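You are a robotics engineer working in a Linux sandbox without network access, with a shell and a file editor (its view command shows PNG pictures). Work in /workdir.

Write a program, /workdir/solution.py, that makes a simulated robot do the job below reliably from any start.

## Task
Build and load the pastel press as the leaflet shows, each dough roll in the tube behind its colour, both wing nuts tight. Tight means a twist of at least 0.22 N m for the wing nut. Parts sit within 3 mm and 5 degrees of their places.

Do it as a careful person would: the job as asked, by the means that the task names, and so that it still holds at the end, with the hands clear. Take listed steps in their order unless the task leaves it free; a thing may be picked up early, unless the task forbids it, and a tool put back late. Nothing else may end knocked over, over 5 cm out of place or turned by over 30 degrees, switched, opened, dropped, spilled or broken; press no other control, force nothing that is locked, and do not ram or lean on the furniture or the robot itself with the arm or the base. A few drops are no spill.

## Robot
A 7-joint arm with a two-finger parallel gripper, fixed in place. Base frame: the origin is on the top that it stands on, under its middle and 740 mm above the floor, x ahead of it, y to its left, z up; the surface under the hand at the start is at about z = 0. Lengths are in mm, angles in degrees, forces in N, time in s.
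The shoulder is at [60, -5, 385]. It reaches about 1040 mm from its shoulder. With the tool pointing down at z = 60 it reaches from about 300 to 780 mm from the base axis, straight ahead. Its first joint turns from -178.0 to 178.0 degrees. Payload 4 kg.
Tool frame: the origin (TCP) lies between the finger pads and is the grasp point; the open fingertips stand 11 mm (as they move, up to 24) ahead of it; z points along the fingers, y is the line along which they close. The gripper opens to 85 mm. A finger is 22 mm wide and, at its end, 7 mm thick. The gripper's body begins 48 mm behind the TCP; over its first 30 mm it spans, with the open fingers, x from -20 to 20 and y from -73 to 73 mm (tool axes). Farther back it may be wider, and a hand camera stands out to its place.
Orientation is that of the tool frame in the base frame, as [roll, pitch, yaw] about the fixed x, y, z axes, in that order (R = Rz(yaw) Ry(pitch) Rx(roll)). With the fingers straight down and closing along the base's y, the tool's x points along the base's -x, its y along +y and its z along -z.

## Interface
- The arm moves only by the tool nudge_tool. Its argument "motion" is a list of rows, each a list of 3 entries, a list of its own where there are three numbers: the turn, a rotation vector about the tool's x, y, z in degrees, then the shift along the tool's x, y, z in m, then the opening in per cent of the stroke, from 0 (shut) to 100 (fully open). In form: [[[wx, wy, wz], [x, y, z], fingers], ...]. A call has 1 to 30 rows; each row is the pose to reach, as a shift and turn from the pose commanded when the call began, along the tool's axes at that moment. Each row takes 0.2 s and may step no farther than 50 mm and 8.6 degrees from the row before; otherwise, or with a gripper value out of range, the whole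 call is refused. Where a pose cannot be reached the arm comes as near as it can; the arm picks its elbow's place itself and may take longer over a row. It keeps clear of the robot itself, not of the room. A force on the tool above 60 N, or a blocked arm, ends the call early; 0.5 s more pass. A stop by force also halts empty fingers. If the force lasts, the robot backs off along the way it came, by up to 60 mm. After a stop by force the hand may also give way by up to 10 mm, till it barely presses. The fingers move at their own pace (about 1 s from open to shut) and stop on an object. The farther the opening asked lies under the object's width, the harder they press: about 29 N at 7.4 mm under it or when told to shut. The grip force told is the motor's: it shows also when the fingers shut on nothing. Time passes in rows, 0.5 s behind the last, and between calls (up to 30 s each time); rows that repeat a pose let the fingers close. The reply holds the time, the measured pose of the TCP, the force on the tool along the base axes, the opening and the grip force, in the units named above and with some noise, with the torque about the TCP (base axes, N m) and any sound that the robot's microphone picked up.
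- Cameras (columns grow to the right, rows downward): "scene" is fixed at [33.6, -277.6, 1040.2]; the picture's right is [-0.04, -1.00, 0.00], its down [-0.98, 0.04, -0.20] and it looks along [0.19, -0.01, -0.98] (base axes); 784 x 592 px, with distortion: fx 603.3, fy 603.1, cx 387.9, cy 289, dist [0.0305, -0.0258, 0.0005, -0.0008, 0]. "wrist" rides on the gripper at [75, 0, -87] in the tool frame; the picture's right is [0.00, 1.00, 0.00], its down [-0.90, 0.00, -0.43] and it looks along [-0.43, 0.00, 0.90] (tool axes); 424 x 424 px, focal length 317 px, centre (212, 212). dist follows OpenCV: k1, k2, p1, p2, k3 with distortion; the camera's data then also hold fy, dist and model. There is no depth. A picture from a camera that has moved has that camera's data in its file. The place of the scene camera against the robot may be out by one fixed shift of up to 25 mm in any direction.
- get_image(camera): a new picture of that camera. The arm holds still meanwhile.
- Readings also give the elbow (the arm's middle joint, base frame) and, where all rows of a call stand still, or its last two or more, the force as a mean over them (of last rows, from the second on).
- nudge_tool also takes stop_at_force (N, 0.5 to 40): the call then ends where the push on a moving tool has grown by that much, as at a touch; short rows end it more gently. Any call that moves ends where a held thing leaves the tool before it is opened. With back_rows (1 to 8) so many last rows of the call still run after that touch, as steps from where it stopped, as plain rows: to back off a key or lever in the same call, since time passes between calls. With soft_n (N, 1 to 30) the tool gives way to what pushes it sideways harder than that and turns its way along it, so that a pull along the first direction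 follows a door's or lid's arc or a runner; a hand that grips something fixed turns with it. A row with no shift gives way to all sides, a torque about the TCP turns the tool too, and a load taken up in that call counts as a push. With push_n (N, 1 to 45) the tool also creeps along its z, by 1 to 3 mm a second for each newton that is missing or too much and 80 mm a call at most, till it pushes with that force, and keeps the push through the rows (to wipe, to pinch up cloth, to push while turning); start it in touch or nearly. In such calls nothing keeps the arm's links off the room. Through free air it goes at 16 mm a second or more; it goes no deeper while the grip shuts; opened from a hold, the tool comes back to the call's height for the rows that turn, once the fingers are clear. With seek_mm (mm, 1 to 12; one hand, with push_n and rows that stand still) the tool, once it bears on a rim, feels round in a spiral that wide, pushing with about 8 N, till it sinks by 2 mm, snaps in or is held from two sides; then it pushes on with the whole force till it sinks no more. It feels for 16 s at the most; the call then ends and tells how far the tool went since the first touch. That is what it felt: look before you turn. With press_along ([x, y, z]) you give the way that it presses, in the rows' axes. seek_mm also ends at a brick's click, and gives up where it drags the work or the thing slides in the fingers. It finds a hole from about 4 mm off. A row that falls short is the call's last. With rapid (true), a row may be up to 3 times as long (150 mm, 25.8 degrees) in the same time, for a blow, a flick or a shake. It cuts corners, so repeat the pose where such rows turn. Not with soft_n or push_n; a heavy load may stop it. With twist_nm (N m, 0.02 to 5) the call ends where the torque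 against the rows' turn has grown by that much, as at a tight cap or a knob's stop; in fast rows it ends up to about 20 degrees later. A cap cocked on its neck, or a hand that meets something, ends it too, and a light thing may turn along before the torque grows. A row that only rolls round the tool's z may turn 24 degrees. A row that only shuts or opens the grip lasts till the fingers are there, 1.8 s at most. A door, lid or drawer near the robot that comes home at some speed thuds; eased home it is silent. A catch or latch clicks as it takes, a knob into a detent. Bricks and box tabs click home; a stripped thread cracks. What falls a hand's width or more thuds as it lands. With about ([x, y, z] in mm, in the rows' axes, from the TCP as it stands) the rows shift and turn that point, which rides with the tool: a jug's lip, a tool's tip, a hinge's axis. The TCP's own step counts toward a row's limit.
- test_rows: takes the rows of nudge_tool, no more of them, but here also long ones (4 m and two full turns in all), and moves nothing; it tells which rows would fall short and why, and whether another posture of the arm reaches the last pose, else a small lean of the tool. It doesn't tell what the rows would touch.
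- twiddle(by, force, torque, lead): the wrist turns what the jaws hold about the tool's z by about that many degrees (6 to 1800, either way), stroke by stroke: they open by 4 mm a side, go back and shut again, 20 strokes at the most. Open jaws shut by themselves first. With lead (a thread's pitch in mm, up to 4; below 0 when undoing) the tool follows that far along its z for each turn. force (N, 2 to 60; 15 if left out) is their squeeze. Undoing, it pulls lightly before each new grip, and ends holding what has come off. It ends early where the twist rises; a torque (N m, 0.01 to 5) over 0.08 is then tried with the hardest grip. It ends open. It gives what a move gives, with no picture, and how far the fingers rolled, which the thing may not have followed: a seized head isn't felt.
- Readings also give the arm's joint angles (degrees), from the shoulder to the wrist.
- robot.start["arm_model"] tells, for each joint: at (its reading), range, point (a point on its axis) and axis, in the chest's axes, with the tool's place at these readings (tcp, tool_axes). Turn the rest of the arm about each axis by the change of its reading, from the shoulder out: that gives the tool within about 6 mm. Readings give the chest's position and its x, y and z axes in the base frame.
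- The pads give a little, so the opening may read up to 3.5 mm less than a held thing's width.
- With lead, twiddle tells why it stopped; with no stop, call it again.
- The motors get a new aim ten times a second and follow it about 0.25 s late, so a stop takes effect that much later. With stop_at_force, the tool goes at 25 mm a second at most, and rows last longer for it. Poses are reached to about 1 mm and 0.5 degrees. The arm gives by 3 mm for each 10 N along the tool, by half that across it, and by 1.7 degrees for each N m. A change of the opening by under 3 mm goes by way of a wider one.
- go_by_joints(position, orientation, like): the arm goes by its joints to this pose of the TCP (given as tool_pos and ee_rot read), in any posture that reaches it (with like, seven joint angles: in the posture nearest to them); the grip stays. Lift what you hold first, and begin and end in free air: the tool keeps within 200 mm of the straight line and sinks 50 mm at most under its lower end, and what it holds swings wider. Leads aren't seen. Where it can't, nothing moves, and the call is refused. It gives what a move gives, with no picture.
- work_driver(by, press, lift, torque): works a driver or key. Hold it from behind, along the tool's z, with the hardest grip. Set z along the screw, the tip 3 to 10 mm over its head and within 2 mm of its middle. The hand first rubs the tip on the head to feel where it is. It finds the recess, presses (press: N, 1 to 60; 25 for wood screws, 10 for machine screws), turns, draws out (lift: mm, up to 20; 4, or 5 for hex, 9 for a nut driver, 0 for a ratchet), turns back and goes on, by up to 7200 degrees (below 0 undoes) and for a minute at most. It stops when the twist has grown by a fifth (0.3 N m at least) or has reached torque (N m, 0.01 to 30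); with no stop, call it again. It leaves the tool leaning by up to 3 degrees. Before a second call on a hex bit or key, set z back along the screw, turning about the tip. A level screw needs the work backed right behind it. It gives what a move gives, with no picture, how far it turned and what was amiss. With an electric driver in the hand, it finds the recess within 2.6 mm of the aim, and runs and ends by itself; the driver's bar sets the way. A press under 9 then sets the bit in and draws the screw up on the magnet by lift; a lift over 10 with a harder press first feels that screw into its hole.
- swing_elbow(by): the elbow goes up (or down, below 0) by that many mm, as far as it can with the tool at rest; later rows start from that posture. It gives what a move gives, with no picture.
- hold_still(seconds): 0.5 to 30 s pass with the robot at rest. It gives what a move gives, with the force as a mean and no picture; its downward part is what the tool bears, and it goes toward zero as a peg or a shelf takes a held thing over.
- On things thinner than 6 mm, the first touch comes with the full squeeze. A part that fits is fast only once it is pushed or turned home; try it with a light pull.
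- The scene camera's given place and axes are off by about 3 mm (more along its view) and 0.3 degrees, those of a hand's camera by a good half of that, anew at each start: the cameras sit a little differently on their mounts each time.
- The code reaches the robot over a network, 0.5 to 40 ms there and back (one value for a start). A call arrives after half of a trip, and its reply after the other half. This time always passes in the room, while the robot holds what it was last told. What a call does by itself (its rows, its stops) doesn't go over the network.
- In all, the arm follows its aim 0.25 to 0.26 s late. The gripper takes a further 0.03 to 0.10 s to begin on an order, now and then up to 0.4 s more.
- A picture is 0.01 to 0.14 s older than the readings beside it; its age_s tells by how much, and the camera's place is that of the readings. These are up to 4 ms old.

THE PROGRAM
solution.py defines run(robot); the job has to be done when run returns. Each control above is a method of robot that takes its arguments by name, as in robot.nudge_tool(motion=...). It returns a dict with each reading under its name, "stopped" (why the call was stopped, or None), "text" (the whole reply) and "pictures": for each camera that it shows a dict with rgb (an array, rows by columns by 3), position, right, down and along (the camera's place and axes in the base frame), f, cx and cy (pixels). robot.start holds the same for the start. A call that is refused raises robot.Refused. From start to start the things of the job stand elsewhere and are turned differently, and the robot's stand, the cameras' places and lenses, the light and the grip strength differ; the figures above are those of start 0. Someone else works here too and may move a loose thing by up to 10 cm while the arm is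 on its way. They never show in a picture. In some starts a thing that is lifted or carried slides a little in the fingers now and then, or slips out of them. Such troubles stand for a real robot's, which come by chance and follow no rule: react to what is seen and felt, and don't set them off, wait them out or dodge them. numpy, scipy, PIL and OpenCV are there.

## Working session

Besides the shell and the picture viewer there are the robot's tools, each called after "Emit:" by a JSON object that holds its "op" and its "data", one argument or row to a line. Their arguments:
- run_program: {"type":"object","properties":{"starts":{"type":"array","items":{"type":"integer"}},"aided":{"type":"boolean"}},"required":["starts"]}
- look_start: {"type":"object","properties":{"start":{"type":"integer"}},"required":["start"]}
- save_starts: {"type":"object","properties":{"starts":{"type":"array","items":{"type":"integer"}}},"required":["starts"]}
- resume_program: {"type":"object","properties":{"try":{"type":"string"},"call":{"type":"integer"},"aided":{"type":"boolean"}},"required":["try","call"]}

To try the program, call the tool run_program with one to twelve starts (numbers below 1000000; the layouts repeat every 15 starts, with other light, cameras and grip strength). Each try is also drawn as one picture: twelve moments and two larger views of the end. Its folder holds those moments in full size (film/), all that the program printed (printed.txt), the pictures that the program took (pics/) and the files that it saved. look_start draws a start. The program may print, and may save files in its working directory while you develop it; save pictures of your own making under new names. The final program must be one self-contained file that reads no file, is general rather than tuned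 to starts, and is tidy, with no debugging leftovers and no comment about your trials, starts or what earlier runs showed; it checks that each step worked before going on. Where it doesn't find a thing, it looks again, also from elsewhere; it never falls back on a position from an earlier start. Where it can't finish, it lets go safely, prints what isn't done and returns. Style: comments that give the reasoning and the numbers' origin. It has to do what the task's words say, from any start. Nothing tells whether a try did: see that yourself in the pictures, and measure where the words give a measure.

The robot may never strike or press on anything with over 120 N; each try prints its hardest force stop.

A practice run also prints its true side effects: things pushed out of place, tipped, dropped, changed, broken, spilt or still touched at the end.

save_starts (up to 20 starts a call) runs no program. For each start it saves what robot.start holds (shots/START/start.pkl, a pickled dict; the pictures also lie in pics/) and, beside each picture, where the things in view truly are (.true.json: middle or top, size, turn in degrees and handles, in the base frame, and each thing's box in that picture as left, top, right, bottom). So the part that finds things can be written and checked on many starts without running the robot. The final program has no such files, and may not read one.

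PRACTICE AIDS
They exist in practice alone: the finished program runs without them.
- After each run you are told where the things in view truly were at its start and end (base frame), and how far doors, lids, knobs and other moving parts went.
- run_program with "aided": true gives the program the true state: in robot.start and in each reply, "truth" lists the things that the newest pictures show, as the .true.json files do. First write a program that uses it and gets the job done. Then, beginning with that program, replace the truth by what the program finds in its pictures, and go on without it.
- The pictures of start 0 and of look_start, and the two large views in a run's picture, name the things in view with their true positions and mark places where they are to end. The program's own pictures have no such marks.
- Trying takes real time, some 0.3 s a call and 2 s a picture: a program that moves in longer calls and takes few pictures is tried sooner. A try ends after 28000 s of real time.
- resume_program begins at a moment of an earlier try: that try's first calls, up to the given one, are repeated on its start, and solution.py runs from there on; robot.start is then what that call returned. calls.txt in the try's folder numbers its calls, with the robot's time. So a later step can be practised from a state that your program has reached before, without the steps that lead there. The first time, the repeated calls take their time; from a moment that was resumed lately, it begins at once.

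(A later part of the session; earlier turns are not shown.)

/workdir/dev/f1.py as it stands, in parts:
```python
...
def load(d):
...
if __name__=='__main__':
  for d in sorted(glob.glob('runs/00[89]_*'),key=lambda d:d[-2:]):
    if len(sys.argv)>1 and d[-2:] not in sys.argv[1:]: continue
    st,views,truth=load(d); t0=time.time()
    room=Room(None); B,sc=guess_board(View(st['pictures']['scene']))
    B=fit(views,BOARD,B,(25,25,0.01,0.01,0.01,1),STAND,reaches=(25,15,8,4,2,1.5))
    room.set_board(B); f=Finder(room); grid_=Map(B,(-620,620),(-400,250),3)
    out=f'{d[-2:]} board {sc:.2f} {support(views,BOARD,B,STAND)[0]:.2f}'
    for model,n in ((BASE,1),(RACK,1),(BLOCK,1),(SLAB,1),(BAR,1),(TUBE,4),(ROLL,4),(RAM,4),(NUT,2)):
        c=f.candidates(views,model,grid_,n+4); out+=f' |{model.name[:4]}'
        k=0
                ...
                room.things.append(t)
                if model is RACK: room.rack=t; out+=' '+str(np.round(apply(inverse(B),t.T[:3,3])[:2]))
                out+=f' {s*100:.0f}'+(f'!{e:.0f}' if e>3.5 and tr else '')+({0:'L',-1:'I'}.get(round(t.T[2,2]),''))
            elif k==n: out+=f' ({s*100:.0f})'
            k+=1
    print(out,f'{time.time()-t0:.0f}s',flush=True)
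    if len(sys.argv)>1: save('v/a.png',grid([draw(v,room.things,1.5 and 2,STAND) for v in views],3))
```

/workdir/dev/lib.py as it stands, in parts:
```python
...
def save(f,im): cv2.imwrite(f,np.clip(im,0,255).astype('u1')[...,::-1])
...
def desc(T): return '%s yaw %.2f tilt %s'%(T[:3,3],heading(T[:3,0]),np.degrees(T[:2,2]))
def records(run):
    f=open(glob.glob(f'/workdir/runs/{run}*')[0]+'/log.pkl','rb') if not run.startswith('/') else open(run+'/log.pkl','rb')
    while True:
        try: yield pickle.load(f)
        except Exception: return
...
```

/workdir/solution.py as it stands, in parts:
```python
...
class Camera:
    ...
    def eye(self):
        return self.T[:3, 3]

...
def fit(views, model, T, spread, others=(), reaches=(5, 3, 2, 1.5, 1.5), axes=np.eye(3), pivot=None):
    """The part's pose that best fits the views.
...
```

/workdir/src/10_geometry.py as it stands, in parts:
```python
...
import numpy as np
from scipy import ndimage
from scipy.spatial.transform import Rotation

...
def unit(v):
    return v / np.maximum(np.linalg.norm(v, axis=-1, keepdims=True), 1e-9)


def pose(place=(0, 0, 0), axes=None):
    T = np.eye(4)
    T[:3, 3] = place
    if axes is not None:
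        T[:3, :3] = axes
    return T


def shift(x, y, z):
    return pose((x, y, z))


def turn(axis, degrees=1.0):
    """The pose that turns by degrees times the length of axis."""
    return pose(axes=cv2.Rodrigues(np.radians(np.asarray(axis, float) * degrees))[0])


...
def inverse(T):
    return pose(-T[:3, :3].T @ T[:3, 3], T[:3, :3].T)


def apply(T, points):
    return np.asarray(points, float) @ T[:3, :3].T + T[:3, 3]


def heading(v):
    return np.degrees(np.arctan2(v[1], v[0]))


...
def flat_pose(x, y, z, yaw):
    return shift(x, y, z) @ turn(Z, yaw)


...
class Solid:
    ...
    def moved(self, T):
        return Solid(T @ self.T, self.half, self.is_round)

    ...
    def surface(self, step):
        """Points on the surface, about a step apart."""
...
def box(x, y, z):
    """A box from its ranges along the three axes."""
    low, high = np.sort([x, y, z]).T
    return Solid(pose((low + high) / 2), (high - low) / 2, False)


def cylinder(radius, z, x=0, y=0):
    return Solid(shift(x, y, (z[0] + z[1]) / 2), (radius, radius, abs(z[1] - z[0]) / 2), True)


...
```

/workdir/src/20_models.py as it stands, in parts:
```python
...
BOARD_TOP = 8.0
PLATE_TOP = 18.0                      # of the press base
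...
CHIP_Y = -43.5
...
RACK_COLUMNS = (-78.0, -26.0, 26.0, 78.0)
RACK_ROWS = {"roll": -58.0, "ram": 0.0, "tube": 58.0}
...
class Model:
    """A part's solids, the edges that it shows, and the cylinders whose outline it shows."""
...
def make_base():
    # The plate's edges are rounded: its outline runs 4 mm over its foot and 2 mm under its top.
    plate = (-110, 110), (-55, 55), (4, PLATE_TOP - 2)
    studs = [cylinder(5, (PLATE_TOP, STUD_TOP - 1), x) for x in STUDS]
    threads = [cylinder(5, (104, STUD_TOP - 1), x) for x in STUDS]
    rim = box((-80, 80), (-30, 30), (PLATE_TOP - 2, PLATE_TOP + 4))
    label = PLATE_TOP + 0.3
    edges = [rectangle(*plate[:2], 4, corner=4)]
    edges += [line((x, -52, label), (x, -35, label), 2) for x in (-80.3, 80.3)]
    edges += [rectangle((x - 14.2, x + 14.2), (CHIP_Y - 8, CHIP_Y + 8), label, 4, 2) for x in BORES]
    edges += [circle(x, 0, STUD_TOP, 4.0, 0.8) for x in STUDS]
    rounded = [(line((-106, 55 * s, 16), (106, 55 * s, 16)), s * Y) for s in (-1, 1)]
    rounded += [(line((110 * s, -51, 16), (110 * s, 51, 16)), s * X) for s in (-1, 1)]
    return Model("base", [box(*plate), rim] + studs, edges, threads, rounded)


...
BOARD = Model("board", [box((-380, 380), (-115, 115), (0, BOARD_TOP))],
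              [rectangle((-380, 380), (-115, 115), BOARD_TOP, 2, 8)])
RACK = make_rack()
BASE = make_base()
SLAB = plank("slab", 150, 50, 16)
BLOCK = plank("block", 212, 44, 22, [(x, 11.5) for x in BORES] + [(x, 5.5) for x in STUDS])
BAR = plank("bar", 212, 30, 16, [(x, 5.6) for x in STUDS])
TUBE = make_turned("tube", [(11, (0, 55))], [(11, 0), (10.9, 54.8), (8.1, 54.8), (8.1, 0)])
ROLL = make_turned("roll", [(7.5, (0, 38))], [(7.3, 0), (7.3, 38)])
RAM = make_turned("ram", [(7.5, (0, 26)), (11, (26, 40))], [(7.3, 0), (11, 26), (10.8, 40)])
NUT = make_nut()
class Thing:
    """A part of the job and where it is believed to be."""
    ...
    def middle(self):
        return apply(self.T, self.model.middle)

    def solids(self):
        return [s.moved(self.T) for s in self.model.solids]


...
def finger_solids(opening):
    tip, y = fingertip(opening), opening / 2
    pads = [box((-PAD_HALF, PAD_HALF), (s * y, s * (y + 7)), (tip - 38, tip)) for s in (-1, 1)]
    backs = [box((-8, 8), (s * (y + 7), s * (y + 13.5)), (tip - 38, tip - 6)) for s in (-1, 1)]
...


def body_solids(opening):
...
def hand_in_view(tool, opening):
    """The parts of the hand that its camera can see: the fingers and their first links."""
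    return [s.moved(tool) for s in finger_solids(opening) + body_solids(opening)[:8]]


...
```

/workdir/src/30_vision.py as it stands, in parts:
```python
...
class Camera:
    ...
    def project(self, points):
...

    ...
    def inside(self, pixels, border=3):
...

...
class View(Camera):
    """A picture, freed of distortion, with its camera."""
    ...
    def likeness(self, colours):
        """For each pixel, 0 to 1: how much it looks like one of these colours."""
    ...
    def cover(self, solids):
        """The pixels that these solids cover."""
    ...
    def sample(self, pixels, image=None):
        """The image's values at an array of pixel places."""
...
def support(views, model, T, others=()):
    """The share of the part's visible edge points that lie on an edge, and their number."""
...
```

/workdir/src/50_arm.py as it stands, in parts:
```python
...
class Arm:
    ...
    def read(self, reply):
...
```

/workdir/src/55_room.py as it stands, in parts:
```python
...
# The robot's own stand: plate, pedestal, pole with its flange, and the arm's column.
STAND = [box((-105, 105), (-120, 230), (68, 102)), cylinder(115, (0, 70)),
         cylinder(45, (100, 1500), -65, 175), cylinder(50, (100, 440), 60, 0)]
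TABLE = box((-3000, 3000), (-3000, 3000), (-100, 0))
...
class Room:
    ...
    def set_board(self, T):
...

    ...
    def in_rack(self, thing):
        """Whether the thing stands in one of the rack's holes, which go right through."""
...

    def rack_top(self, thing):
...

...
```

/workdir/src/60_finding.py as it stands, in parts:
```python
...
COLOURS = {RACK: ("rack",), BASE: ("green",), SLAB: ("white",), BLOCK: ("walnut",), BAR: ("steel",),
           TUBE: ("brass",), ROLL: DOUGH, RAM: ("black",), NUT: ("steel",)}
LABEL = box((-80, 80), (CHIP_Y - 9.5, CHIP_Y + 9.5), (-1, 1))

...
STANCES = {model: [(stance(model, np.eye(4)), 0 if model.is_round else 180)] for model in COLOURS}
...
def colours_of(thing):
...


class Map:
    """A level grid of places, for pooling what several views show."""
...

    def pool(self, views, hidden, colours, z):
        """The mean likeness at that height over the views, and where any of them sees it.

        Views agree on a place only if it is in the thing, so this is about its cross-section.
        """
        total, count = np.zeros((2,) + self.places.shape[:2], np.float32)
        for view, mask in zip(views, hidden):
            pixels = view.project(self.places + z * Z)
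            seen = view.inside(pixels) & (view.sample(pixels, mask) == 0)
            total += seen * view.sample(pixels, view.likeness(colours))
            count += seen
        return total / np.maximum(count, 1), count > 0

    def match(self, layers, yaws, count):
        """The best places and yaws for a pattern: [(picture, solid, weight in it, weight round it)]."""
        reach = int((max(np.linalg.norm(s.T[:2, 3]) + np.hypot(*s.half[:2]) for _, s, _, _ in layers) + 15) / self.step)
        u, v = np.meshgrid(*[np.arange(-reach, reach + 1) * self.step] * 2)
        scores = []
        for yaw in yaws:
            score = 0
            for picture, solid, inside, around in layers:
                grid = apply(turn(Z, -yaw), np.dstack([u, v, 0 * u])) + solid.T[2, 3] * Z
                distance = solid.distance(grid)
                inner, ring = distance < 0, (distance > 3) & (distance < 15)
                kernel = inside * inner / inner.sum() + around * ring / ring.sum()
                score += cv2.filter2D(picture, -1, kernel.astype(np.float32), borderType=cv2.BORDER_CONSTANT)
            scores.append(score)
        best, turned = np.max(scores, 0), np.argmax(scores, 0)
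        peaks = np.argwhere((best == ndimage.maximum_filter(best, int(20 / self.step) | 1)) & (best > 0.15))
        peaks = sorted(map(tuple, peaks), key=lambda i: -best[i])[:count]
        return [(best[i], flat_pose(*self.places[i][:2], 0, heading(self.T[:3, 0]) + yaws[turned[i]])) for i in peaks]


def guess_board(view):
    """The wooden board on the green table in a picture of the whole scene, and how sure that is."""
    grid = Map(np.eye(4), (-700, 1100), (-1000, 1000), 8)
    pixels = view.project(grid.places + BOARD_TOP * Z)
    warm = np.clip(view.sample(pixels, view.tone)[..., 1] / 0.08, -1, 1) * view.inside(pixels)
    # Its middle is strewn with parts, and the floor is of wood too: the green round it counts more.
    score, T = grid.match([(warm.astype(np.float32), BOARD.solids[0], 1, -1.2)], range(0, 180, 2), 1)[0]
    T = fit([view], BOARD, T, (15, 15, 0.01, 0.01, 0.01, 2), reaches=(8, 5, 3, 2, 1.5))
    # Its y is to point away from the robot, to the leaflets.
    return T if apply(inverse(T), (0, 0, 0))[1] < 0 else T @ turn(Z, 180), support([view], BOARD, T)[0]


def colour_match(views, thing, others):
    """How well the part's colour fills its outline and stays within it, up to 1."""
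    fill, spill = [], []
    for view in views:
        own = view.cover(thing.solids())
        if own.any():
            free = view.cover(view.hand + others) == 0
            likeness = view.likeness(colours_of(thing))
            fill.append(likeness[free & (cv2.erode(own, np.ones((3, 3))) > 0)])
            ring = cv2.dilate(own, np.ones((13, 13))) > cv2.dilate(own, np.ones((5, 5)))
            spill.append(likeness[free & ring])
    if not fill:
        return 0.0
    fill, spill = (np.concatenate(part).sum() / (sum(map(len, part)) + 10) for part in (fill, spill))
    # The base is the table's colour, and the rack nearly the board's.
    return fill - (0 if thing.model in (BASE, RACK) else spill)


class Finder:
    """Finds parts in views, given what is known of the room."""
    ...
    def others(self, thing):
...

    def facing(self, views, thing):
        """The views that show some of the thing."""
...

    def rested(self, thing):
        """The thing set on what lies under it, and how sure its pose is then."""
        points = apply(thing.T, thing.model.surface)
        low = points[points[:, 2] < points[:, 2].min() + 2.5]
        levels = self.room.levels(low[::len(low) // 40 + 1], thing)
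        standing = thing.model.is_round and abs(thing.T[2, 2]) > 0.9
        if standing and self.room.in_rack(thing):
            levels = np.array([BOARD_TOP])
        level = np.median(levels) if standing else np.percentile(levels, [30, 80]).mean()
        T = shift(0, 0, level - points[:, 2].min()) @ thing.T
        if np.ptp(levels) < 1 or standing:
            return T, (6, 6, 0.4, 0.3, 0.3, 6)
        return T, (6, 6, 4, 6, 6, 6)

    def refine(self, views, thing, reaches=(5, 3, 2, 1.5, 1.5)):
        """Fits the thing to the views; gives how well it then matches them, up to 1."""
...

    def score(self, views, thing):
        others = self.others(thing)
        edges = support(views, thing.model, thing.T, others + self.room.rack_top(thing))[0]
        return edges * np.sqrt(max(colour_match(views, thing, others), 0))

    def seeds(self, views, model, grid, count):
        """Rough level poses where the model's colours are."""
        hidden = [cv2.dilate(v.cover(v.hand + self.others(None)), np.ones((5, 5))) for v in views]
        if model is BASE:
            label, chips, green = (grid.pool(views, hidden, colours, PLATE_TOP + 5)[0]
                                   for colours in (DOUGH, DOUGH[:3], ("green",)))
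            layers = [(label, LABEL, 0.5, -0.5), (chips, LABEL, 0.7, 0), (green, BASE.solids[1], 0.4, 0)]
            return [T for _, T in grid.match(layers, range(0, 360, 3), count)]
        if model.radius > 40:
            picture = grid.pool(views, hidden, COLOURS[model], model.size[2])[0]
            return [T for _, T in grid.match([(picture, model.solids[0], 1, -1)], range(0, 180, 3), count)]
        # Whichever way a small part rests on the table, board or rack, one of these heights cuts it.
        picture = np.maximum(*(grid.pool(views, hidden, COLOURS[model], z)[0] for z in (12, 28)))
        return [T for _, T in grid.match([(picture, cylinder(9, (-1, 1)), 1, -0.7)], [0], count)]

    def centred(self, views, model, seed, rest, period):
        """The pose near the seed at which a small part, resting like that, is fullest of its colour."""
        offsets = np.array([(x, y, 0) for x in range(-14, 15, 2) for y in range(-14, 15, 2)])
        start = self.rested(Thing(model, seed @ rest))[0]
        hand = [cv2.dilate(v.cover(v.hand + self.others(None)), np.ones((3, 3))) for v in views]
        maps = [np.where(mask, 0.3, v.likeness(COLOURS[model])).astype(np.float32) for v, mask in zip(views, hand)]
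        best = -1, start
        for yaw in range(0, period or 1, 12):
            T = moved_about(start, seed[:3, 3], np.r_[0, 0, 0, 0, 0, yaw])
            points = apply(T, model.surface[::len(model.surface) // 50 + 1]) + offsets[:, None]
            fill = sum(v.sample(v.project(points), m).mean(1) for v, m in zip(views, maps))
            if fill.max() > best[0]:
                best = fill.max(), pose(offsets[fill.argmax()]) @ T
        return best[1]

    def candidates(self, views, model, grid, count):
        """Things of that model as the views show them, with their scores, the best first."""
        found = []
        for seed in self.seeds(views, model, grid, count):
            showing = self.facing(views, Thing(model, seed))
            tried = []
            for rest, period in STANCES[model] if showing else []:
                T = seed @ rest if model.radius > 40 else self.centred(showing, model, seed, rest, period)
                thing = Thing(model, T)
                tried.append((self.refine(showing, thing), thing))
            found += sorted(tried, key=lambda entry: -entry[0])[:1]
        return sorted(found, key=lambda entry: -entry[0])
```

```bash
cd /workdir; python3 - <<'E'
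s=open('src/55_room.py').read()
s=s.replace("box((-105, 105), (-120, 230), (68, 102)), cylinder(115, (0, 70))","box((-95, 122), (-133, 217), (67, 101)), cylinder(113, (0, 67))")
s=s.replace("cylinder(45, (100, 1500), -65, 175)","cylinder(45, (100, 1500), -58, 170)")
open('src/55_room.py','w').write(s)
s=open('src/20_models.py').read()
s=s.replace("return [s.moved(tool) for s in finger_solids(opening) + body_solids(opening)[:8]]","return [s.moved(tool) for s in finger_solids(opening) + body_solids(opening)[:9]]").replace("the fingers and their first links","the fingers, their links and the palm")
open('src/20_models.py','w').write(s)
s=open('src/60_finding.py').read()
a=s.index('def guess_board'); b=s.index('def colour_match')
s=s[:a]+'''def guess_board(view):
    """The wooden board on the green table in a picture of the whole scene, and how sure that is."""
    grid = Map(np.eye(4), (-700, 1100), (-1000, 1000), 8)
    pixels = view.project(grid.places + BOARD_TOP * Z)
    _, red, blue = np.moveaxis(view.sample(pixels, view.tone), 2, 0)
    # Wood is redder than the table, but not as gaudy as the cloths.
    wood = np.clip(red / 0.08, -1, 1) * (red < 0.3) * (blue > -0.6) * view.inside(pixels)
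    # The floor is of wood too, so the green round the board counts more than the board.
    guesses = grid.match([(wood.astype(np.float32), BOARD.solids[0], 1, -1.2)], range(0, 180, 2), 5)
    fits = [fit([view], BOARD, T, (15, 15, 0.01, 0.01, 0.01, 2), reaches=(12, 8, 5, 3, 2, 1.5)) for T in guesses]
    score, T = max(((support([view], BOARD, T)[0], T) for T in fits), key=lambda entry: entry[0], default=(0, None))
    # Its y is to point away from the robot, to the leaflets.
    return score, T if T is None or apply(inverse(T), (0, 0, 0))[1] < 0 else T @ turn(Z, 180)


'''+s[b:]
s=s.replace("return [(best[i], flat_pose(*self.places[i][:2], 0, heading(self.T[:3, 0]) + yaws[turned[i]])) for i in peaks]","return [flat_pose(*self.places[i][:2], 0, heading(self.T[:3, 0]) + yaws[turned[i]]) for i in peaks]")
a=s.index('    def seeds('); b=s.index('    def centred(')
s=s[:a]+'''    def seeds(self, views, model, colours, grid, count):
        """Rough level poses where these colours lie in the model's shape."""
        hidden = [cv2.dilate(v.cover(v.hand + self.others(None)), np.ones((5, 5))) for v in views]
        if model is BASE:
            label, chips = (grid.pool(views, hidden, c, PLATE_TOP + 5)[0] for c in (DOUGH, DOUGH[:3]))
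            labels = grid.match([(label, LABEL, 1, -1), (chips, LABEL, 0.7, 0)], range(0, 180, 3), count)
            return [T @ turn(Z, flip) @ shift(0, -CHIP_Y, 0) for T in labels for flip in (0, 180)]
        if model.radius > 40:
            picture = grid.pool(views, hidden, colours, model.size[2])[0]
            return grid.match([(picture, model.solids[0], 1, -1)], range(0, 180, 3), count)
        # Whichever way a small part rests on the table, board or rack, one of these heights cuts it.
        picture = np.maximum(*(grid.pool(views, hidden, colours, z)[0] for z in (12, 28)))
        spots = grid.match([(picture, cylinder(9, (-1, 1)), 1, -1.3)], [0], count)
        if self.room.rack and model in (TUBE, ROLL):
            holes = [self.room.rack.T @ shift(x, RACK_ROWS[model.name], -BOARD_TOP) for x in RACK_COLUMNS]
            spots += [T for T in holes if grid.holds(T[:3, 3])]
        return spots

'''+s[b:]
s=s.replace("LABEL = box((-80, 80), (CHIP_Y - 9.5, CHIP_Y + 9.5), (-1, 1))","LABEL = box((-80, 80), (-9.5, 9.5), (-1, 1))    # the strip with the colour chips")
s=s.replace('''    def pool(''','''    def cells(self, points):
        """Row and column of the places nearest to the points."""
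        corner = apply(inverse(self.T), self.places[0, 0])
        return np.round((apply(inverse(self.T), points) - corner)[..., 1::-1] / self.step).astype(int)

    def holds(self, point):
        cell = self.cells(point)
        return (cell >= 0).all() and (cell < self.places.shape[:2]).all()

    def pool(''')
s=s.replace("def centred(self, views, model, seed, rest, period):","def centred(self, views, model, colours, seed, rest, period):").replace("v.likeness(COLOURS[model])","v.likeness(colours)")
a=s.index('    def candidates(')
s=s[:a]+'''    def candidates(self, views, model, colour, grid, count):
        """Things of that model and colour as the views show them, with their scores, the best first."""
        colours, found = colours_of(Thing(model, None, colour)), []
        for seed in self.seeds(views, model, colours, grid, count):
            showing = self.facing(views, Thing(model, seed))
            tried = []
            for rest, period in STANCES[model] if showing else []:
                T = seed @ rest if model.radius > 40 else self.centred(showing, model, colours, seed, rest, period)
                thing = Thing(model, T, colour)
                tried.append((self.refine(showing, thing), thing))
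            found += sorted(tried, key=lambda entry: -entry[0])[:1]
        return sorted(found, key=lambda entry: -entry[0])
'''
open('src/60_finding.py','w').write(s)
s=open('dev/f1.py').read()
s=s.replace("B,sc=guess","sc,B=guess").replace("for model,n in ((BASE,1),(RACK,1),(BLOCK,1),(SLAB,1),(BAR,1),(TUBE,4),(ROLL,4),(RAM,4),(NUT,2)):","for model,col,n in [(m,None,n) for m,n in ((BASE,1),(RACK,1),(BLOCK,1),(BAR,1),(SLAB,1),(TUBE,4))]+[(ROLL,c,1) for c in DOUGH]+[(RAM,None,4),(NUT,None,2)]:")
s=s.replace("f.candidates(views,model,grid_,n+4); out+=f' |{model.name[:4]}'","f.candidates(views,model,col,grid_,n+3); out+=f' |{(col or model.name)[:3]}'").replace("; out+=' '+str(np.round(apply(inverse(B),t.T[:3,3])[:2]))","")
s=s.replace("for d in sorted(glob.glob('runs/00[89]_*'),key=lambda d:d[-2:]):","for d in sorted(glob.glob('runs/00[89]_*'),key=lambda d:d[-2:]):")
open('dev/f1.py','w').write(s)
E
(python3 dev/f1.py 15 16 17 18 19 20 21 22 > /tmp/a.txt 2>&1 &  python3 dev/f1.py 23 24 25 26 27 28 29 > /tmp/b.txt 2>&1; wait); cat /tmp/a.txt /tmp/b.txt
```

```text
15 board 0.79 0.81 |bas 11!99 (8) |rac 80 (16) |blo 78 (22) |bar 87 (39) |sla 87 (34) |tub 81 74 74 69 (12) |yel 60 (35) |blu 64 (26) |bro 70 (21) |whi 56!99L (50) |ram 79 77 77 72 (13) |win 61 22 (12) 30s
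16 board 0.68 0.79 |bas 66 (39) |rac 83 (19) |blo 60 (20) |bar 76 (27) |sla 78 (11) |tub 76 76 73 71 (39) |yel 70 (28) |blu 74 (11) |bro 70 (6) |whi 68 (38) |ram 80 77 77 63 (14) |win 65 28!7 (24) 30s
17 board 0.71 0.72 |bas 71 (36) |rac 78 (20) |blo 65 (25) |bar 70!6 (36) |sla 79 (37) |tub 82 80 70 69 (40) |yel 66 (10) |blu 67 (9) |bro 69 (8) |whi 44 (25) |ram 76 70 62 35!16L (29) |win 66 63 (16) 31s
18 board 0.75 0.79 |bas 72 (42) |rac 83 (18) |blo 56 (15) |bar 91 (14) |sla 81 (34) |tub 77 75 73 71 (14) |yel 68 (9) |blu 71 (4) |bro 63 (3) |whi 64 (39) |ram 74 72 71 55 (15) |win 64 19!99 (15) 28s
19 board 0.76 0.83 |bas 52 (25) |rac 83 (22) |blo 71 (21) |bar 93 (34) |sla 89 (51) |tub 81 80 77 68 (30) |yel 62 (18) |blu 67 (9) |bro 71 (7) |whi 47 (32) |ram 73 63 57 50 (20) |win 74 67 (7) 31s
20 board 0.79 0.76 |bas 57!7 (39) |rac 85 (20) |blo 79 (20) |bar 80!4 (13) |sla 67 (38) |tub 80 75 74 73 (14) |yel 69 (10) |blu 68 (9) |bro 73 (13) |whi 61!99 (60) |ram 74 73 73 73I (14) |win 70 66 (8) 27s
21 board 0.66 0.78 |bas 68!5 (27) |rac 86 (21) |blo 70 (21) |bar 88 (13) |sla 89 (37) |tub 77 76 76 76 (12) |yel 71 (22) |blu 75 (17) |bro 80 (13) |whi 70 (22) |ram 77 76 68L 67 (10) |win 67 61!99 (4) 24s
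22 board 0.74 0.82 |bas 74 (38) |rac 79 (20) |blo 71 (19) |bar 89 (18) |sla 89 (31) |tub 74 72 71 70 (8) |yel 64 (18) |blu 59 (9) |bro 58 (7) |whi 57 (20) |ram 72 68 59L 32!7I (17) |win 59 56 (11) 22s
23 board 0.80 0.81 |bas 74 (24) |rac 4 |blo 6!99 (4) |bar 53!99 (49) |sla 31!13 (6) |tub 36!99 34!99L 19!99L 7!99L (4) |yel 28!99L (3) |blu 0!18 |bro |whi 51!99L (40) |ram |win 21!99 11!99 (11) 18s
24 board 0.88 0.89 |bas 78 (41) |rac 86 (23) |blo 68 (24) |bar 84 (26) |sla 81 (43) |tub 77 77 71 67 (12) |yel 69 (31) |blu 70 (13) |bro 71 (11) |whi 57 (23) |ram 70 70 68 63L (24) |win 75 22 (20) 30s
25 board 0.65 0.75 |bas 68 (37) |rac 80 (17) |blo 69 (22) |bar 89 (25) |sla 76 (35) |tub 72 71 71 68 (20) |yel 66 (21) |blu 58 (8) |bro 66 (4) |whi 57 (20) |ram 72 71 68 61I (12) |win 69!84 18!99 (13) 29s
26 board 0.83 0.82 |bas 7!99 (6) |rac 80 (22) |blo 75 (22) |bar 81!7 (35) |sla 65 (15) |tub 78 73 71 47 (37) |yel 52 (31) |blu 62 (43) |bro 69 (40) |whi 50!99 (49) |ram 74 70 65 60!4 (12) |win 74 30 (10) 29s
27 board 0.66 0.78 |bas 67 (40) |rac 24 (17) |blo 75 (22) |bar 82 (19) |sla 86 (35) |tub 51!10 51!9 50!9 48!8 (11) |yel 35!11 (21) |blu 46!10 (4) |bro 38!11 (5) |whi 37!11 (23) |ram 62 39!5I 26!11 19!4I (8) |win 66 23 (16) 29s
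28 board 0.68 0.72 |bas 62!5 (27) |rac 79 (17) |blo 71 (21) |bar 81 (26) |sla 74 (44) |tub 72!4 71 65 58 (13) |yel 50 (15) |blu 37 (15) |bro 51 (7) |whi 36!99 (34) |ram 63 59 57 56 (34) |win 63 25!99 (15) 28s
29 board 0.72 0.70 |bas 12!99 (10) |rac 87 (22) |blo 17 (10) |bar 81 (35) |sla 65 (35) |tub 78 77 77 69 (26) |yel 72 (53) |blu 74 (51) |bro 65 (34) |whi 54 (53) |ram 73 73 67 43!6I (19) |win 31!99 25!99 (15) 29s
```

```bash
cd /workdir; cat > dev/f4.py <<'E'
import sys; sys.path.insert(0,'/workdir/dev')
from f1 import *
for n,model in ((15,BASE),(26,BASE),(29,BASE),(23,RACK),(27,RACK),(29,BLOCK)):
    st,views,truth=load(glob.glob(f'runs/00[89]_start{n}')[0])
    room=Room(None); sc,B=guess_board(View(st['pictures']['scene']))
    B=fit(views,BOARD,B,(25,25,0.01,0.01,0.01,1),STAND,reaches=(25,15,8,4,2,1.5))
    room.set_board(B); f=Finder(room); g=Map(B,(-620,620),(-400,250),3)
    print(n,model.name,[(t['centre'],t['yaw']) for t in truth if model.name in t['name']],'rack',desc(B@shift(255,-20,0)),desc(B))
    for T in f.seeds(views,model,COLOURS[model],g,4)[:4]:
        t=Thing(model,T); s=f.refine(f.facing(views,t),t) if f.facing(views,t) else 0; print('   ',desc(T),'->',desc(t.T),round(s,2))
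E
python3 dev/f4.py
```

```text
15 base [([150.0, -217.0, 76.0], -156.0)] rack [ 242.57 -504.2    -0.01] yaw -90.01 tilt [-0. -0.] [ 262.59 -249.2    -0.  ] yaw -90.01 tilt [-0. -0.]
    [ 284.12 -689.01    0.  ] yaw -36.01 tilt [0. 0.] -> [ 284.73 -689.81   31.46] yaw -31.50 tilt [-3.5 12.8] 0.08
    [ 232.97 -759.39    0.  ] yaw 143.99 tilt [0. 0.] -> [ 230.74 -760.42   -3.22] yaw 143.65 tilt [0.31 0.16] 0.07
    [ 227.65 -766.87    0.  ] yaw -42.01 tilt [0. 0.] -> [ 227.64 -763.05   -3.83] yaw -42.12 tilt [-0.13  0.01] 0.07
    [ 169.43 -831.52    0.  ] yaw 137.99 tilt [0. 0.] -> [ 161.84 -828.66   -3.98] yaw 132.21 tilt [0.02 0.02] 0.11
26 base [([164.0, -297.0, 77.0], -6.0)] rack [ 244.35 -605.02   -0.01] yaw -89.94 tilt [-0. -0.] [ 264.07 -350.     -0.  ] yaw -89.94 tilt [-0. -0.]
    [ 286.12 -792.78    0.  ] yaw -35.94 tilt [0. 0.] -> [ 277.49 -790.22   28.13] yaw -35.64 tilt [16.5  10.88] 0.05
    [ 235.06 -863.22    0.  ] yaw 144.06 tilt [0. 0.] -> [ 234.68 -863.58   -2.06] yaw 147.81 tilt [1.22 0.22] 0.07
    [ 244.07 -858.65    0.  ] yaw -17.94 tilt [0. 0.] -> [ 243.61 -858.01   -3.31] yaw -18.24 tilt [-0.47 -0.17] 0.03
    [ 217.27 -941.42    0.  ] yaw 162.06 tilt [0. 0.] -> [ 213.7  -940.22   -3.97] yaw 157.70 tilt [0.01 0.01] 0.06
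29 base [([312.0, -62.0, 77.0], 50.0)] rack [ 564.66 -220.46   -0.01] yaw -45.05 tilt [0. 0.] [398.66 -25.86  -0.  ] yaw -45.05 tilt [0. 0.]
    [ 752.42 -416.89    0.  ] yaw 2.95 tilt [0. 0.] -> [ 749.66 -416.28   -3.73] yaw 4.93 tilt [ 0.13 -0.12] 0.05
    [ 756.9  -503.77    0.  ] yaw -177.05 tilt [0. 0.] -> [ 754.24 -504.18   -3.97] yaw -177.38 tilt [-0.   -0.03] 0.09
    [ 722.4  -322.29    0.  ] yaw 11.95 tilt [0. 0.] -> [ 727.31 -328.64   42.81] yaw 14.75 tilt [-14.11  17.91] 0.1
    [ 740.42 -407.41    0.  ] yaw -168.05 tilt [0. 0.] -> [ 738.83 -410.65   -2.54] yaw -169.38 tilt [0.73 0.91] 0.07
23 rack [] rack [726.15 195.65   0.  ] yaw -0.02 tilt [-0. -0.] [471.16 215.75  -0.  ] yaw -0.02 tilt [-0. -0.]
    [ 205.   -169.15    0.  ] yaw 35.98 tilt [0. 0.] -> [ 206.66 -168.22    0.01] yaw 34.33 tilt [-0.05  0.05] 0.04
27 rack [] rack [555.23 241.86  -0.01] yaw 0.02 tilt [0. 0.] [300.22 261.76  -0.  ] yaw 0.02 tilt [0. 0.]
    [595.23 251.87   0.  ] yaw 87.02 tilt [0. 0.] -> [596.19 251.15   8.55] yaw 90.28 tilt [-0.28 -0.89] 0.14
    [574.23 239.87   0.  ] yaw 0.02 tilt [0. 0.] -> [572.92 242.15   8.64] yaw -0.13 tilt [-0.2   0.41] 0.24
    [574.24 212.87   0.  ] yaw 0.02 tilt [0. 0.] -> [576.09 209.45  15.08] yaw 1.88 tilt [ 3.76 -5.74] 0.07
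    [535.22 257.85   0.  ] yaw 87.02 tilt [0. 0.] -> [535.61 256.77   9.5 ] yaw 90.29 tilt [-0.72  0.61] 0.17
29 block [([274.0, 272.0, 17.0], -45.0)] rack [ 564.66 -220.46   -0.01] yaw -45.05 tilt [0. 0.] [398.66 -25.86  -0.  ] yaw -45.05 tilt [0. 0.]
    [ 345.21 -508.77    0.  ] yaw -45.05 tilt [0. 0.] -> [ 347.96 -511.87    0.07] yaw -44.93 tilt [-0.07 -0.09] 0.07
    [ 158.7  -317.69    0.  ] yaw -45.05 tilt [0. 0.] -> [ 161.35 -317.57    0.13] yaw -45.09 tilt [0.1  0.16] 0.1
    [273.76 271.94   0.  ] yaw -45.05 tilt [0. 0.] -> [274.62 271.15   4.07] yaw -44.92 tilt [-5.55 -5.55] 0.17
    [ 203.2  -362.27    0.  ] yaw -45.05 tilt [0. 0.] -> [ 207.58 -363.79    0.26] yaw -44.97 tilt [0.09 0.24] 0.09
```

```bash
cd /workdir; python3 - <<'E'
s=open('src/10_geometry.py').read()
s=s.replace("from scipy import ndimage\n","from scipy import ndimage, optimize\n")
open('src/10_geometry.py','w').write(s)
s=open('src/60_finding.py').read()
s=s.replace("return [flat_pose(*self.places[i][:2], 0, heading(self.T[:3, 0]) + yaws[turned[i]]) for i in peaks]","return [flat_pose(*self.places[i][:2], 0, heading(self.T[:3, 0]) + yaws[turned[i]]) for i in peaks]")
a=s.index('    guesses = grid.match'); b=s.index('def colour_match')
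s=s[:a]+'''    for T in grid.match([(wood.astype(np.float32), BOARD.solids[0], 1, -1.2)], range(0, 180, 2), 1):
        T = fit([view], BOARD, T, (15, 15, 0.01, 0.01, 0.01, 2), reaches=(12, 8, 5, 3, 2, 1.5))
        if support([view], BOARD, T)[0] > 0.5:
            # Its y is to point away from the robot, to the leaflets.
            return T if apply(inverse(T), (0, 0, 0))[1] < 0 else T @ turn(Z, 180)
    return None


'''+s[b:]
s=s.replace("in a picture of the whole scene, and how sure that is.","in a picture of the whole scene, or None.")
s=s.replace("wood = np.clip(red / 0.08, -1, 1) * (red < 0.3) * (blue > -0.6) * view.inside(pixels)","wood = np.where((red < 0.3) & (blue > -0.6), np.clip(red / 0.08, -1, 1), -0.5) * view.inside(pixels)")
a=s.index('    def rested('); b=s.index('    def score(')
s=s[:a]+'''    def underside(self, thing):
        """The thing's lowest points, and the levels of what lies under them."""
        points = apply(thing.T, thing.model.surface)
        if thing.model.radius > 40:
            low = points[(thing.model.surface - thing.model.middle)[:, 2] * np.sign(thing.T[2, 2]) < 0.5 - thing.model.middle[2]]
        else:
            low = points[points[:, 2] < points[:, 2].min() + 1.5]
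        return low, np.full(len(low), BOARD_TOP) if self.room.in_rack(thing) else self.room.levels(low, thing)

    def rested(self, thing):
        """The thing's pose set on what lies under it, and how far from that it may be."""
        low, levels = self.underside(thing)
        if thing.model.radius > 40 and (np.ptp(levels) > 1 or thing.model is BASE):
            return thing.T, (6, 6, 3, 4, 4, 6)
        rest = min((rest for rest, _ in STANCES[thing.model]), key=lambda R: abs(R[2, 2] - thing.T[2, 2]))
        along = thing.T @ inverse(rest)
        T = flat_pose(*thing.middle[:2], np.median(levels), heading(along[:3, 0])) @ rest
        # Only a lying part can well bridge two levels.
        bridging = np.ptp(levels) > 1 and abs(T[2, 2]) < 0.5
        return T, (6, 6, 3, 8, 8, 10) if bridging else (6, 6, 0.4, 0.3, 0.3, 10)

    def leanings(self, model, seed):
        """The poses in which a long part may rest there: flat, or tipped over an edge under it."""
        low, levels = self.underside(Thing(model, seed))
        low = np.c_[low[:, :2] - seed[:2, 3], np.ones(len(low))]
        downhill = unit(-(levels - levels.mean()) @ low[:, :2])
        poses = []
        # Its underside is the plane over all these levels that is lowest at its weight, which is
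        # tried 8 mm to either side as its place is not sure yet.
        for weight in (-8 * downhill, 8 * downhill):
            gx, gy, z = optimize.linprog([*weight, 1], -low, -levels, bounds=[(-0.5, 0.5)] * 2 + [(0, 99)]).x
            T = pose((*seed[:2, 3], z)) @ turn(np.degrees(np.arctan([gy, -gx, 0]))) @ pose(axes=seed[:3, :3])
            if not poses or np.abs(T - poses[0]).max() > 0.05:
                poses.append(T)
        return poses

    def refine(self, views, thing, reaches=(5, 3, 2, 1.5, 1.5)):
        """Fits the thing to the views; gives how well it then matches them, up to 1."""
        others = self.others(thing)
        for stage in (reaches[:-2], reaches[-2:]):
            T, spread = self.rested(thing)
            thing.T = fit(views, thing.model, T, spread, others + self.room.rack_top(thing), stage)
        return self.score(views, thing)

'''+s[b:]
s=s.replace("grid.match([(label, LABEL, 1, -1), (chips, LABEL, 0.7, 0)], range(0, 180, 3), count)","grid.match([(label, LABEL, 0.6, -0.6), (chips, LABEL, 1, -1.5)], range(0, 180, 3), count)")
s=s.replace('''        if model.radius > 40:
            picture = grid.pool(views, hidden, colours, model.size[2])[0]
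''','''        if model is RACK:
            # In warm light its wood is much like the board's, but its row of tubes stands out.
            wood, brass = grid.pool(views, hidden, colours, 18)[0], grid.pool(views, hidden, ("brass",), 40)[0]
            row = box((-89, 89), RACK_ROWS["tube"] + np.array([-11, 11]), (-1, 1))
            return grid.match([(wood, RACK.solids[0], 1, -1), (brass, row, 2, -3)], range(0, 360, 3), count)
        if model.radius > 40:
            picture = grid.pool(views, hidden, colours, model.size[2])[0]
''')
a=s.index('            tried = []'); b=s.index('            found += sorted')
s=s[:a]+'''            if not showing:
                continue
            if model.radius > 40:
                poses = self.leanings(model, seed)
            else:
                poses = [self.centred(showing, model, colours, seed, *stance) for stance in STANCES[model]]
            things = [Thing(model, T, colour) for T in poses]
            tried = [(self.refine(showing, thing, (7, 5, 3, 2, 1.5, 1.5)), thing) for thing in things]
'''+s[b:]
s=s.replace("            free = view.cover(view.hand + others) == 0","            free = cv2.dilate(view.cover(view.hand + others), np.ones((3, 3))) == 0")
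open('src/60_finding.py','w').write(s)
s=open('dev/f1.py').read()
s=s.replace("sc,B=guess_board(View(st['pictures']['scene']))","B=guess_board(View(st['pictures']['scene'])); sc=0").replace("{sc:.2f} ","")
open('dev/f1.py','w').write(s)
E
cat > dev/f1all.sh <<'E'
cd /workdir; export OMP_NUM_THREADS=1 OPENBLAS_NUM_THREADS=1; (python3 dev/f1.py 15 16 17 18 19 20 21 22 > /tmp/a.txt 2>&1 &  python3 dev/f1.py 23 24 25 26 27 28 29 > /tmp/b.txt 2>&1; wait); cat /tmp/a.txt /tmp/b.txt
E
bash dev/f1all.sh
```

```text
/workdir/src/60_finding.py:151: RuntimeWarning: Mean of empty slice.
  downhill = unit(-(levels - levels.mean()) @ low[:, :2])
numpy/_core/_methods.py:144: RuntimeWarning: invalid value encountered in scalar divide
  ret = ret.dtype.type(ret / rcount)
Traceback (most recent call last):
  File "/workdir/dev/f1.py", line 24, in <module>
    c=f.candidates(views,model,col,grid_,n+3); out+=f' |{(col or model.name)[:3]}'
  File "/workdir/src/60_finding.py", line 225, in candidates
    tried = [(self.refine(showing, thing, (7, 5, 3, 2, 1.5, 1.5)), thing) for thing in things]
              ~~~~~~~~~~~^^^^^^^^^^^^^^^^^^^^^^^^^^^^^^^^^^^^^^^^
  File "/workdir/src/60_finding.py", line 166, in refine
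    T, spread = self.rested(thing)
                ~~~~~~~~~~~^^^^^^^
  File "/workdir/src/60_finding.py", line 138, in rested
    if thing.model.radius > 40 and (np.ptp(levels) > 1 or thing.model is BASE):
                                    ~~~~~~^^^^^^^^
ValueError: zero-size array to reduction operation maximum which has no identity
/workdir/src/60_finding.py:151: RuntimeWarning: Mean of empty slice.
  downhill = unit(-(levels - levels.mean()) @ low[:, :2])
numpy/_core/_methods.py:144: RuntimeWarning: invalid value encountered in scalar divide
  ret = ret.dtype.type(ret / rcount)
Traceback (most recent call last):
  File "/workdir/dev/f1.py", line 24, in <module>
    c=f.candidates(views,model,col,grid_,n+3); out+=f' |{(col or model.name)[:3]}'
  File "/workdir/src/60_finding.py", line 225, in candidates
    tried = [(self.refine(showing, thing, (7, 5, 3, 2, 1.5, 1.5)), thing) for thing in things]
              ~~~~~~~~~~~^^^^^^^^^^^^^^^^^^^^^^^^^^^^^^^^^^^^^^^^
  File "/workdir/src/60_finding.py", line 166, in refine
    T, spread = self.rested(thing)
                ~~~~~~~~~~~^^^^^^^
  File "/workdir/src/60_finding.py", line 138, in rested
    if thing.model.radius > 40 and (np.ptp(levels) > 1 or thing.model is BASE):
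                                    ~~~~~~^^^^^^^^
ValueError: zero-size array to reduction operation maximum which has no identity
```

```bash
cd /workdir; python3 - <<'E'
s=open('src/20_models.py').read()
s=s.replace('''    return Model("base", [box(*plate), rim] + studs, edges, threads, rounded)''','''    core = box((-106, 106), (-51, 51), (0, PLATE_TOP))
    return Model("base", [core, box(*plate), rim] + studs, edges, threads, rounded)''')
open('src/20_models.py','w').write(s)
s=open('src/60_finding.py').read()
s=s.replace("low = points[(thing.model.surface - thing.model.middle)[:, 2] * np.sign(thing.T[2, 2]) < 0.5 - thing.model.middle[2]]","low = points[thing.model.surface[:, 2] < 0.5]")
open('src/60_finding.py','w').write(s)
E
bash dev/f1all.sh 2>&1 | tail -20
```

```text
19 board 0.83 |bas 74 (27) |rac 83 (18) |blo 70 (22) |bar 94 (33) |sla 89 (49) |tub 81 79 77 69 (30) |yel 62 (18) |blu 66 (10) |bro 71 (7) |whi 46 (31) |ram 73 63 57 50 (19) |win 74 66 (8) 24s
20 board 0.76 |bas 84 (45) |rac 85 (18) |blo 79 (20) |bar 91 (23) |sla 67 (34) |tub 80 75 74 73 (13) |yel 68 (10) |blu 69 (9) |bro 72 (12) |whi 57 (38) |ram 74 74 72I 72 (14) |win 70 66 (11) 20s
21 board 0.78 |bas 81 (28) |rac 85 (21) |blo 70 (21) |bar 87 (18) |sla 91 (36) |tub 77 77 76 76 (13) |yel 70 (17) |blu 75 (18) |bro 80 (12) |whi 70 (28) |ram 77 76 68L 68 (11) |win 68 61!99 (10) 18s
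22 board 0.82 |bas 74!4 (39) |rac 79 (20) |blo 71 (18) |bar 82 (17) |sla 88 (31) |tub 73 72 70 70 (11) |yel 64 (19) |blu 60 (8) |bro 58 (7) |whi 56 (20) |ram 73 70 68 59L (17) |win 59 56 (12) 24s
23 board 0.67 |bas 77 (24) |rac 5 (2) |blo 9!99 (8) |bar 55!99 (52) |sla 33!13 (28) |tub 36!99 34!99L 19!99L 10!99 (4) |yel 10!99L (8) |blu |bro |whi 52!99L (41) |ram |win 12!99 8!99 (6) 15s
24 board 0.89 |bas 79 (38) |rac 86 (23) |blo 68 (24) |bar 84 (26) |sla 81 (44) |tub 77 75 70 67 (13) |yel 66 (31) |blu 70 (13) |bro 70 (12) |whi 59 (19) |ram 70 70 67 63L (26) |win 77 24 (22) 22s
25 board 0.75 |bas 79 (37) |rac 81 (17) |blo 69 (21) |bar 89 (24) |sla 75 (36) |tub 72 72 69 66 (21) |yel 65 (22) |blu 58 (8) |bro 66 (4) |whi 58 (29) |ram 71 71 68 62I (13) |win 69!84 17!99 (13) 22s
26 board 0.82 |bas 67 (27) |rac 80 (16) |blo 75 (25) |bar 94!4 (33) |sla 65 (15) |tub 78 71 69 47 (9) |yel 52 (16) |blu 62 (7) |bro 69 (7) |whi 49 (39) |ram 74 70 65 58!4 (12) |win 73 67 (13) 21s
27 board 0.78 |bas 71 (38) |rac 82 (19) |blo 75 (22) |bar 77 (22) |sla 88 (32) |tub 77 74 70 69 (15) |yel 61 (22) |blu 72 (4) |bro 64 (5) |whi 57 (20) |ram 77 61 57 50 (8) |win 65 24 (16) 22s
28 board 0.72 |bas 62!7 (26) |rac 79 (16) |blo 74 (20) |bar 96!6 (25) |sla 78 (42) |tub 72!4 70 64 58 (13) |yel 49 (20) |blu 37 (16) |bro 50 (7) |whi 34!99 (32) |ram 63 59 58 56 (42) |win 64 26!99 (16) 22s
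Traceback (most recent call last):
  File "/workdir/dev/f1.py", line 20, in <module>
    B=fit(views,BOARD,B,(25,25,0.01,0.01,0.01,1),STAND,reaches=(25,15,8,4,2,1.5))
  File "/workdir/src/30_vision.py", line 203, in fit
    pivot = apply(T, model.middle) if pivot is None else pivot
            ~~~~~^^^^^^^^^^^^^^^^^
  File "/workdir/src/10_geometry.py", line 45, in apply
    return np.asarray(points, float) @ T[:3, :3].T + T[:3, 3]
                                       ~^^^^^^^^
TypeError: 'NoneType' object is not subscriptable
```

```bash
cd /workdir; cat > dev/f5.py <<'E'
import sys; sys.path.insert(0,'/workdir/dev')
from f1 import *
ims=[]
for n in (23,29):
    st=next(records(glob.glob(f'/workdir/runs/00[89]_start{n}')[0]))[3]
    view=View(st['pictures']['scene']); _,red,blue=np.moveaxis(view.tone,2,0)
    wood=np.where((red < 0.3) & (blue > -0.6), np.clip(red / 0.08, -1, 1), -0.5)
    ims+=[view.rgb,np.dstack([(wood+1)*127]*3)]
save('v/a.png',grid([i.astype('u1') for i in ims],2))
E
python3 dev/f5.py
```

```text
(no output)
```

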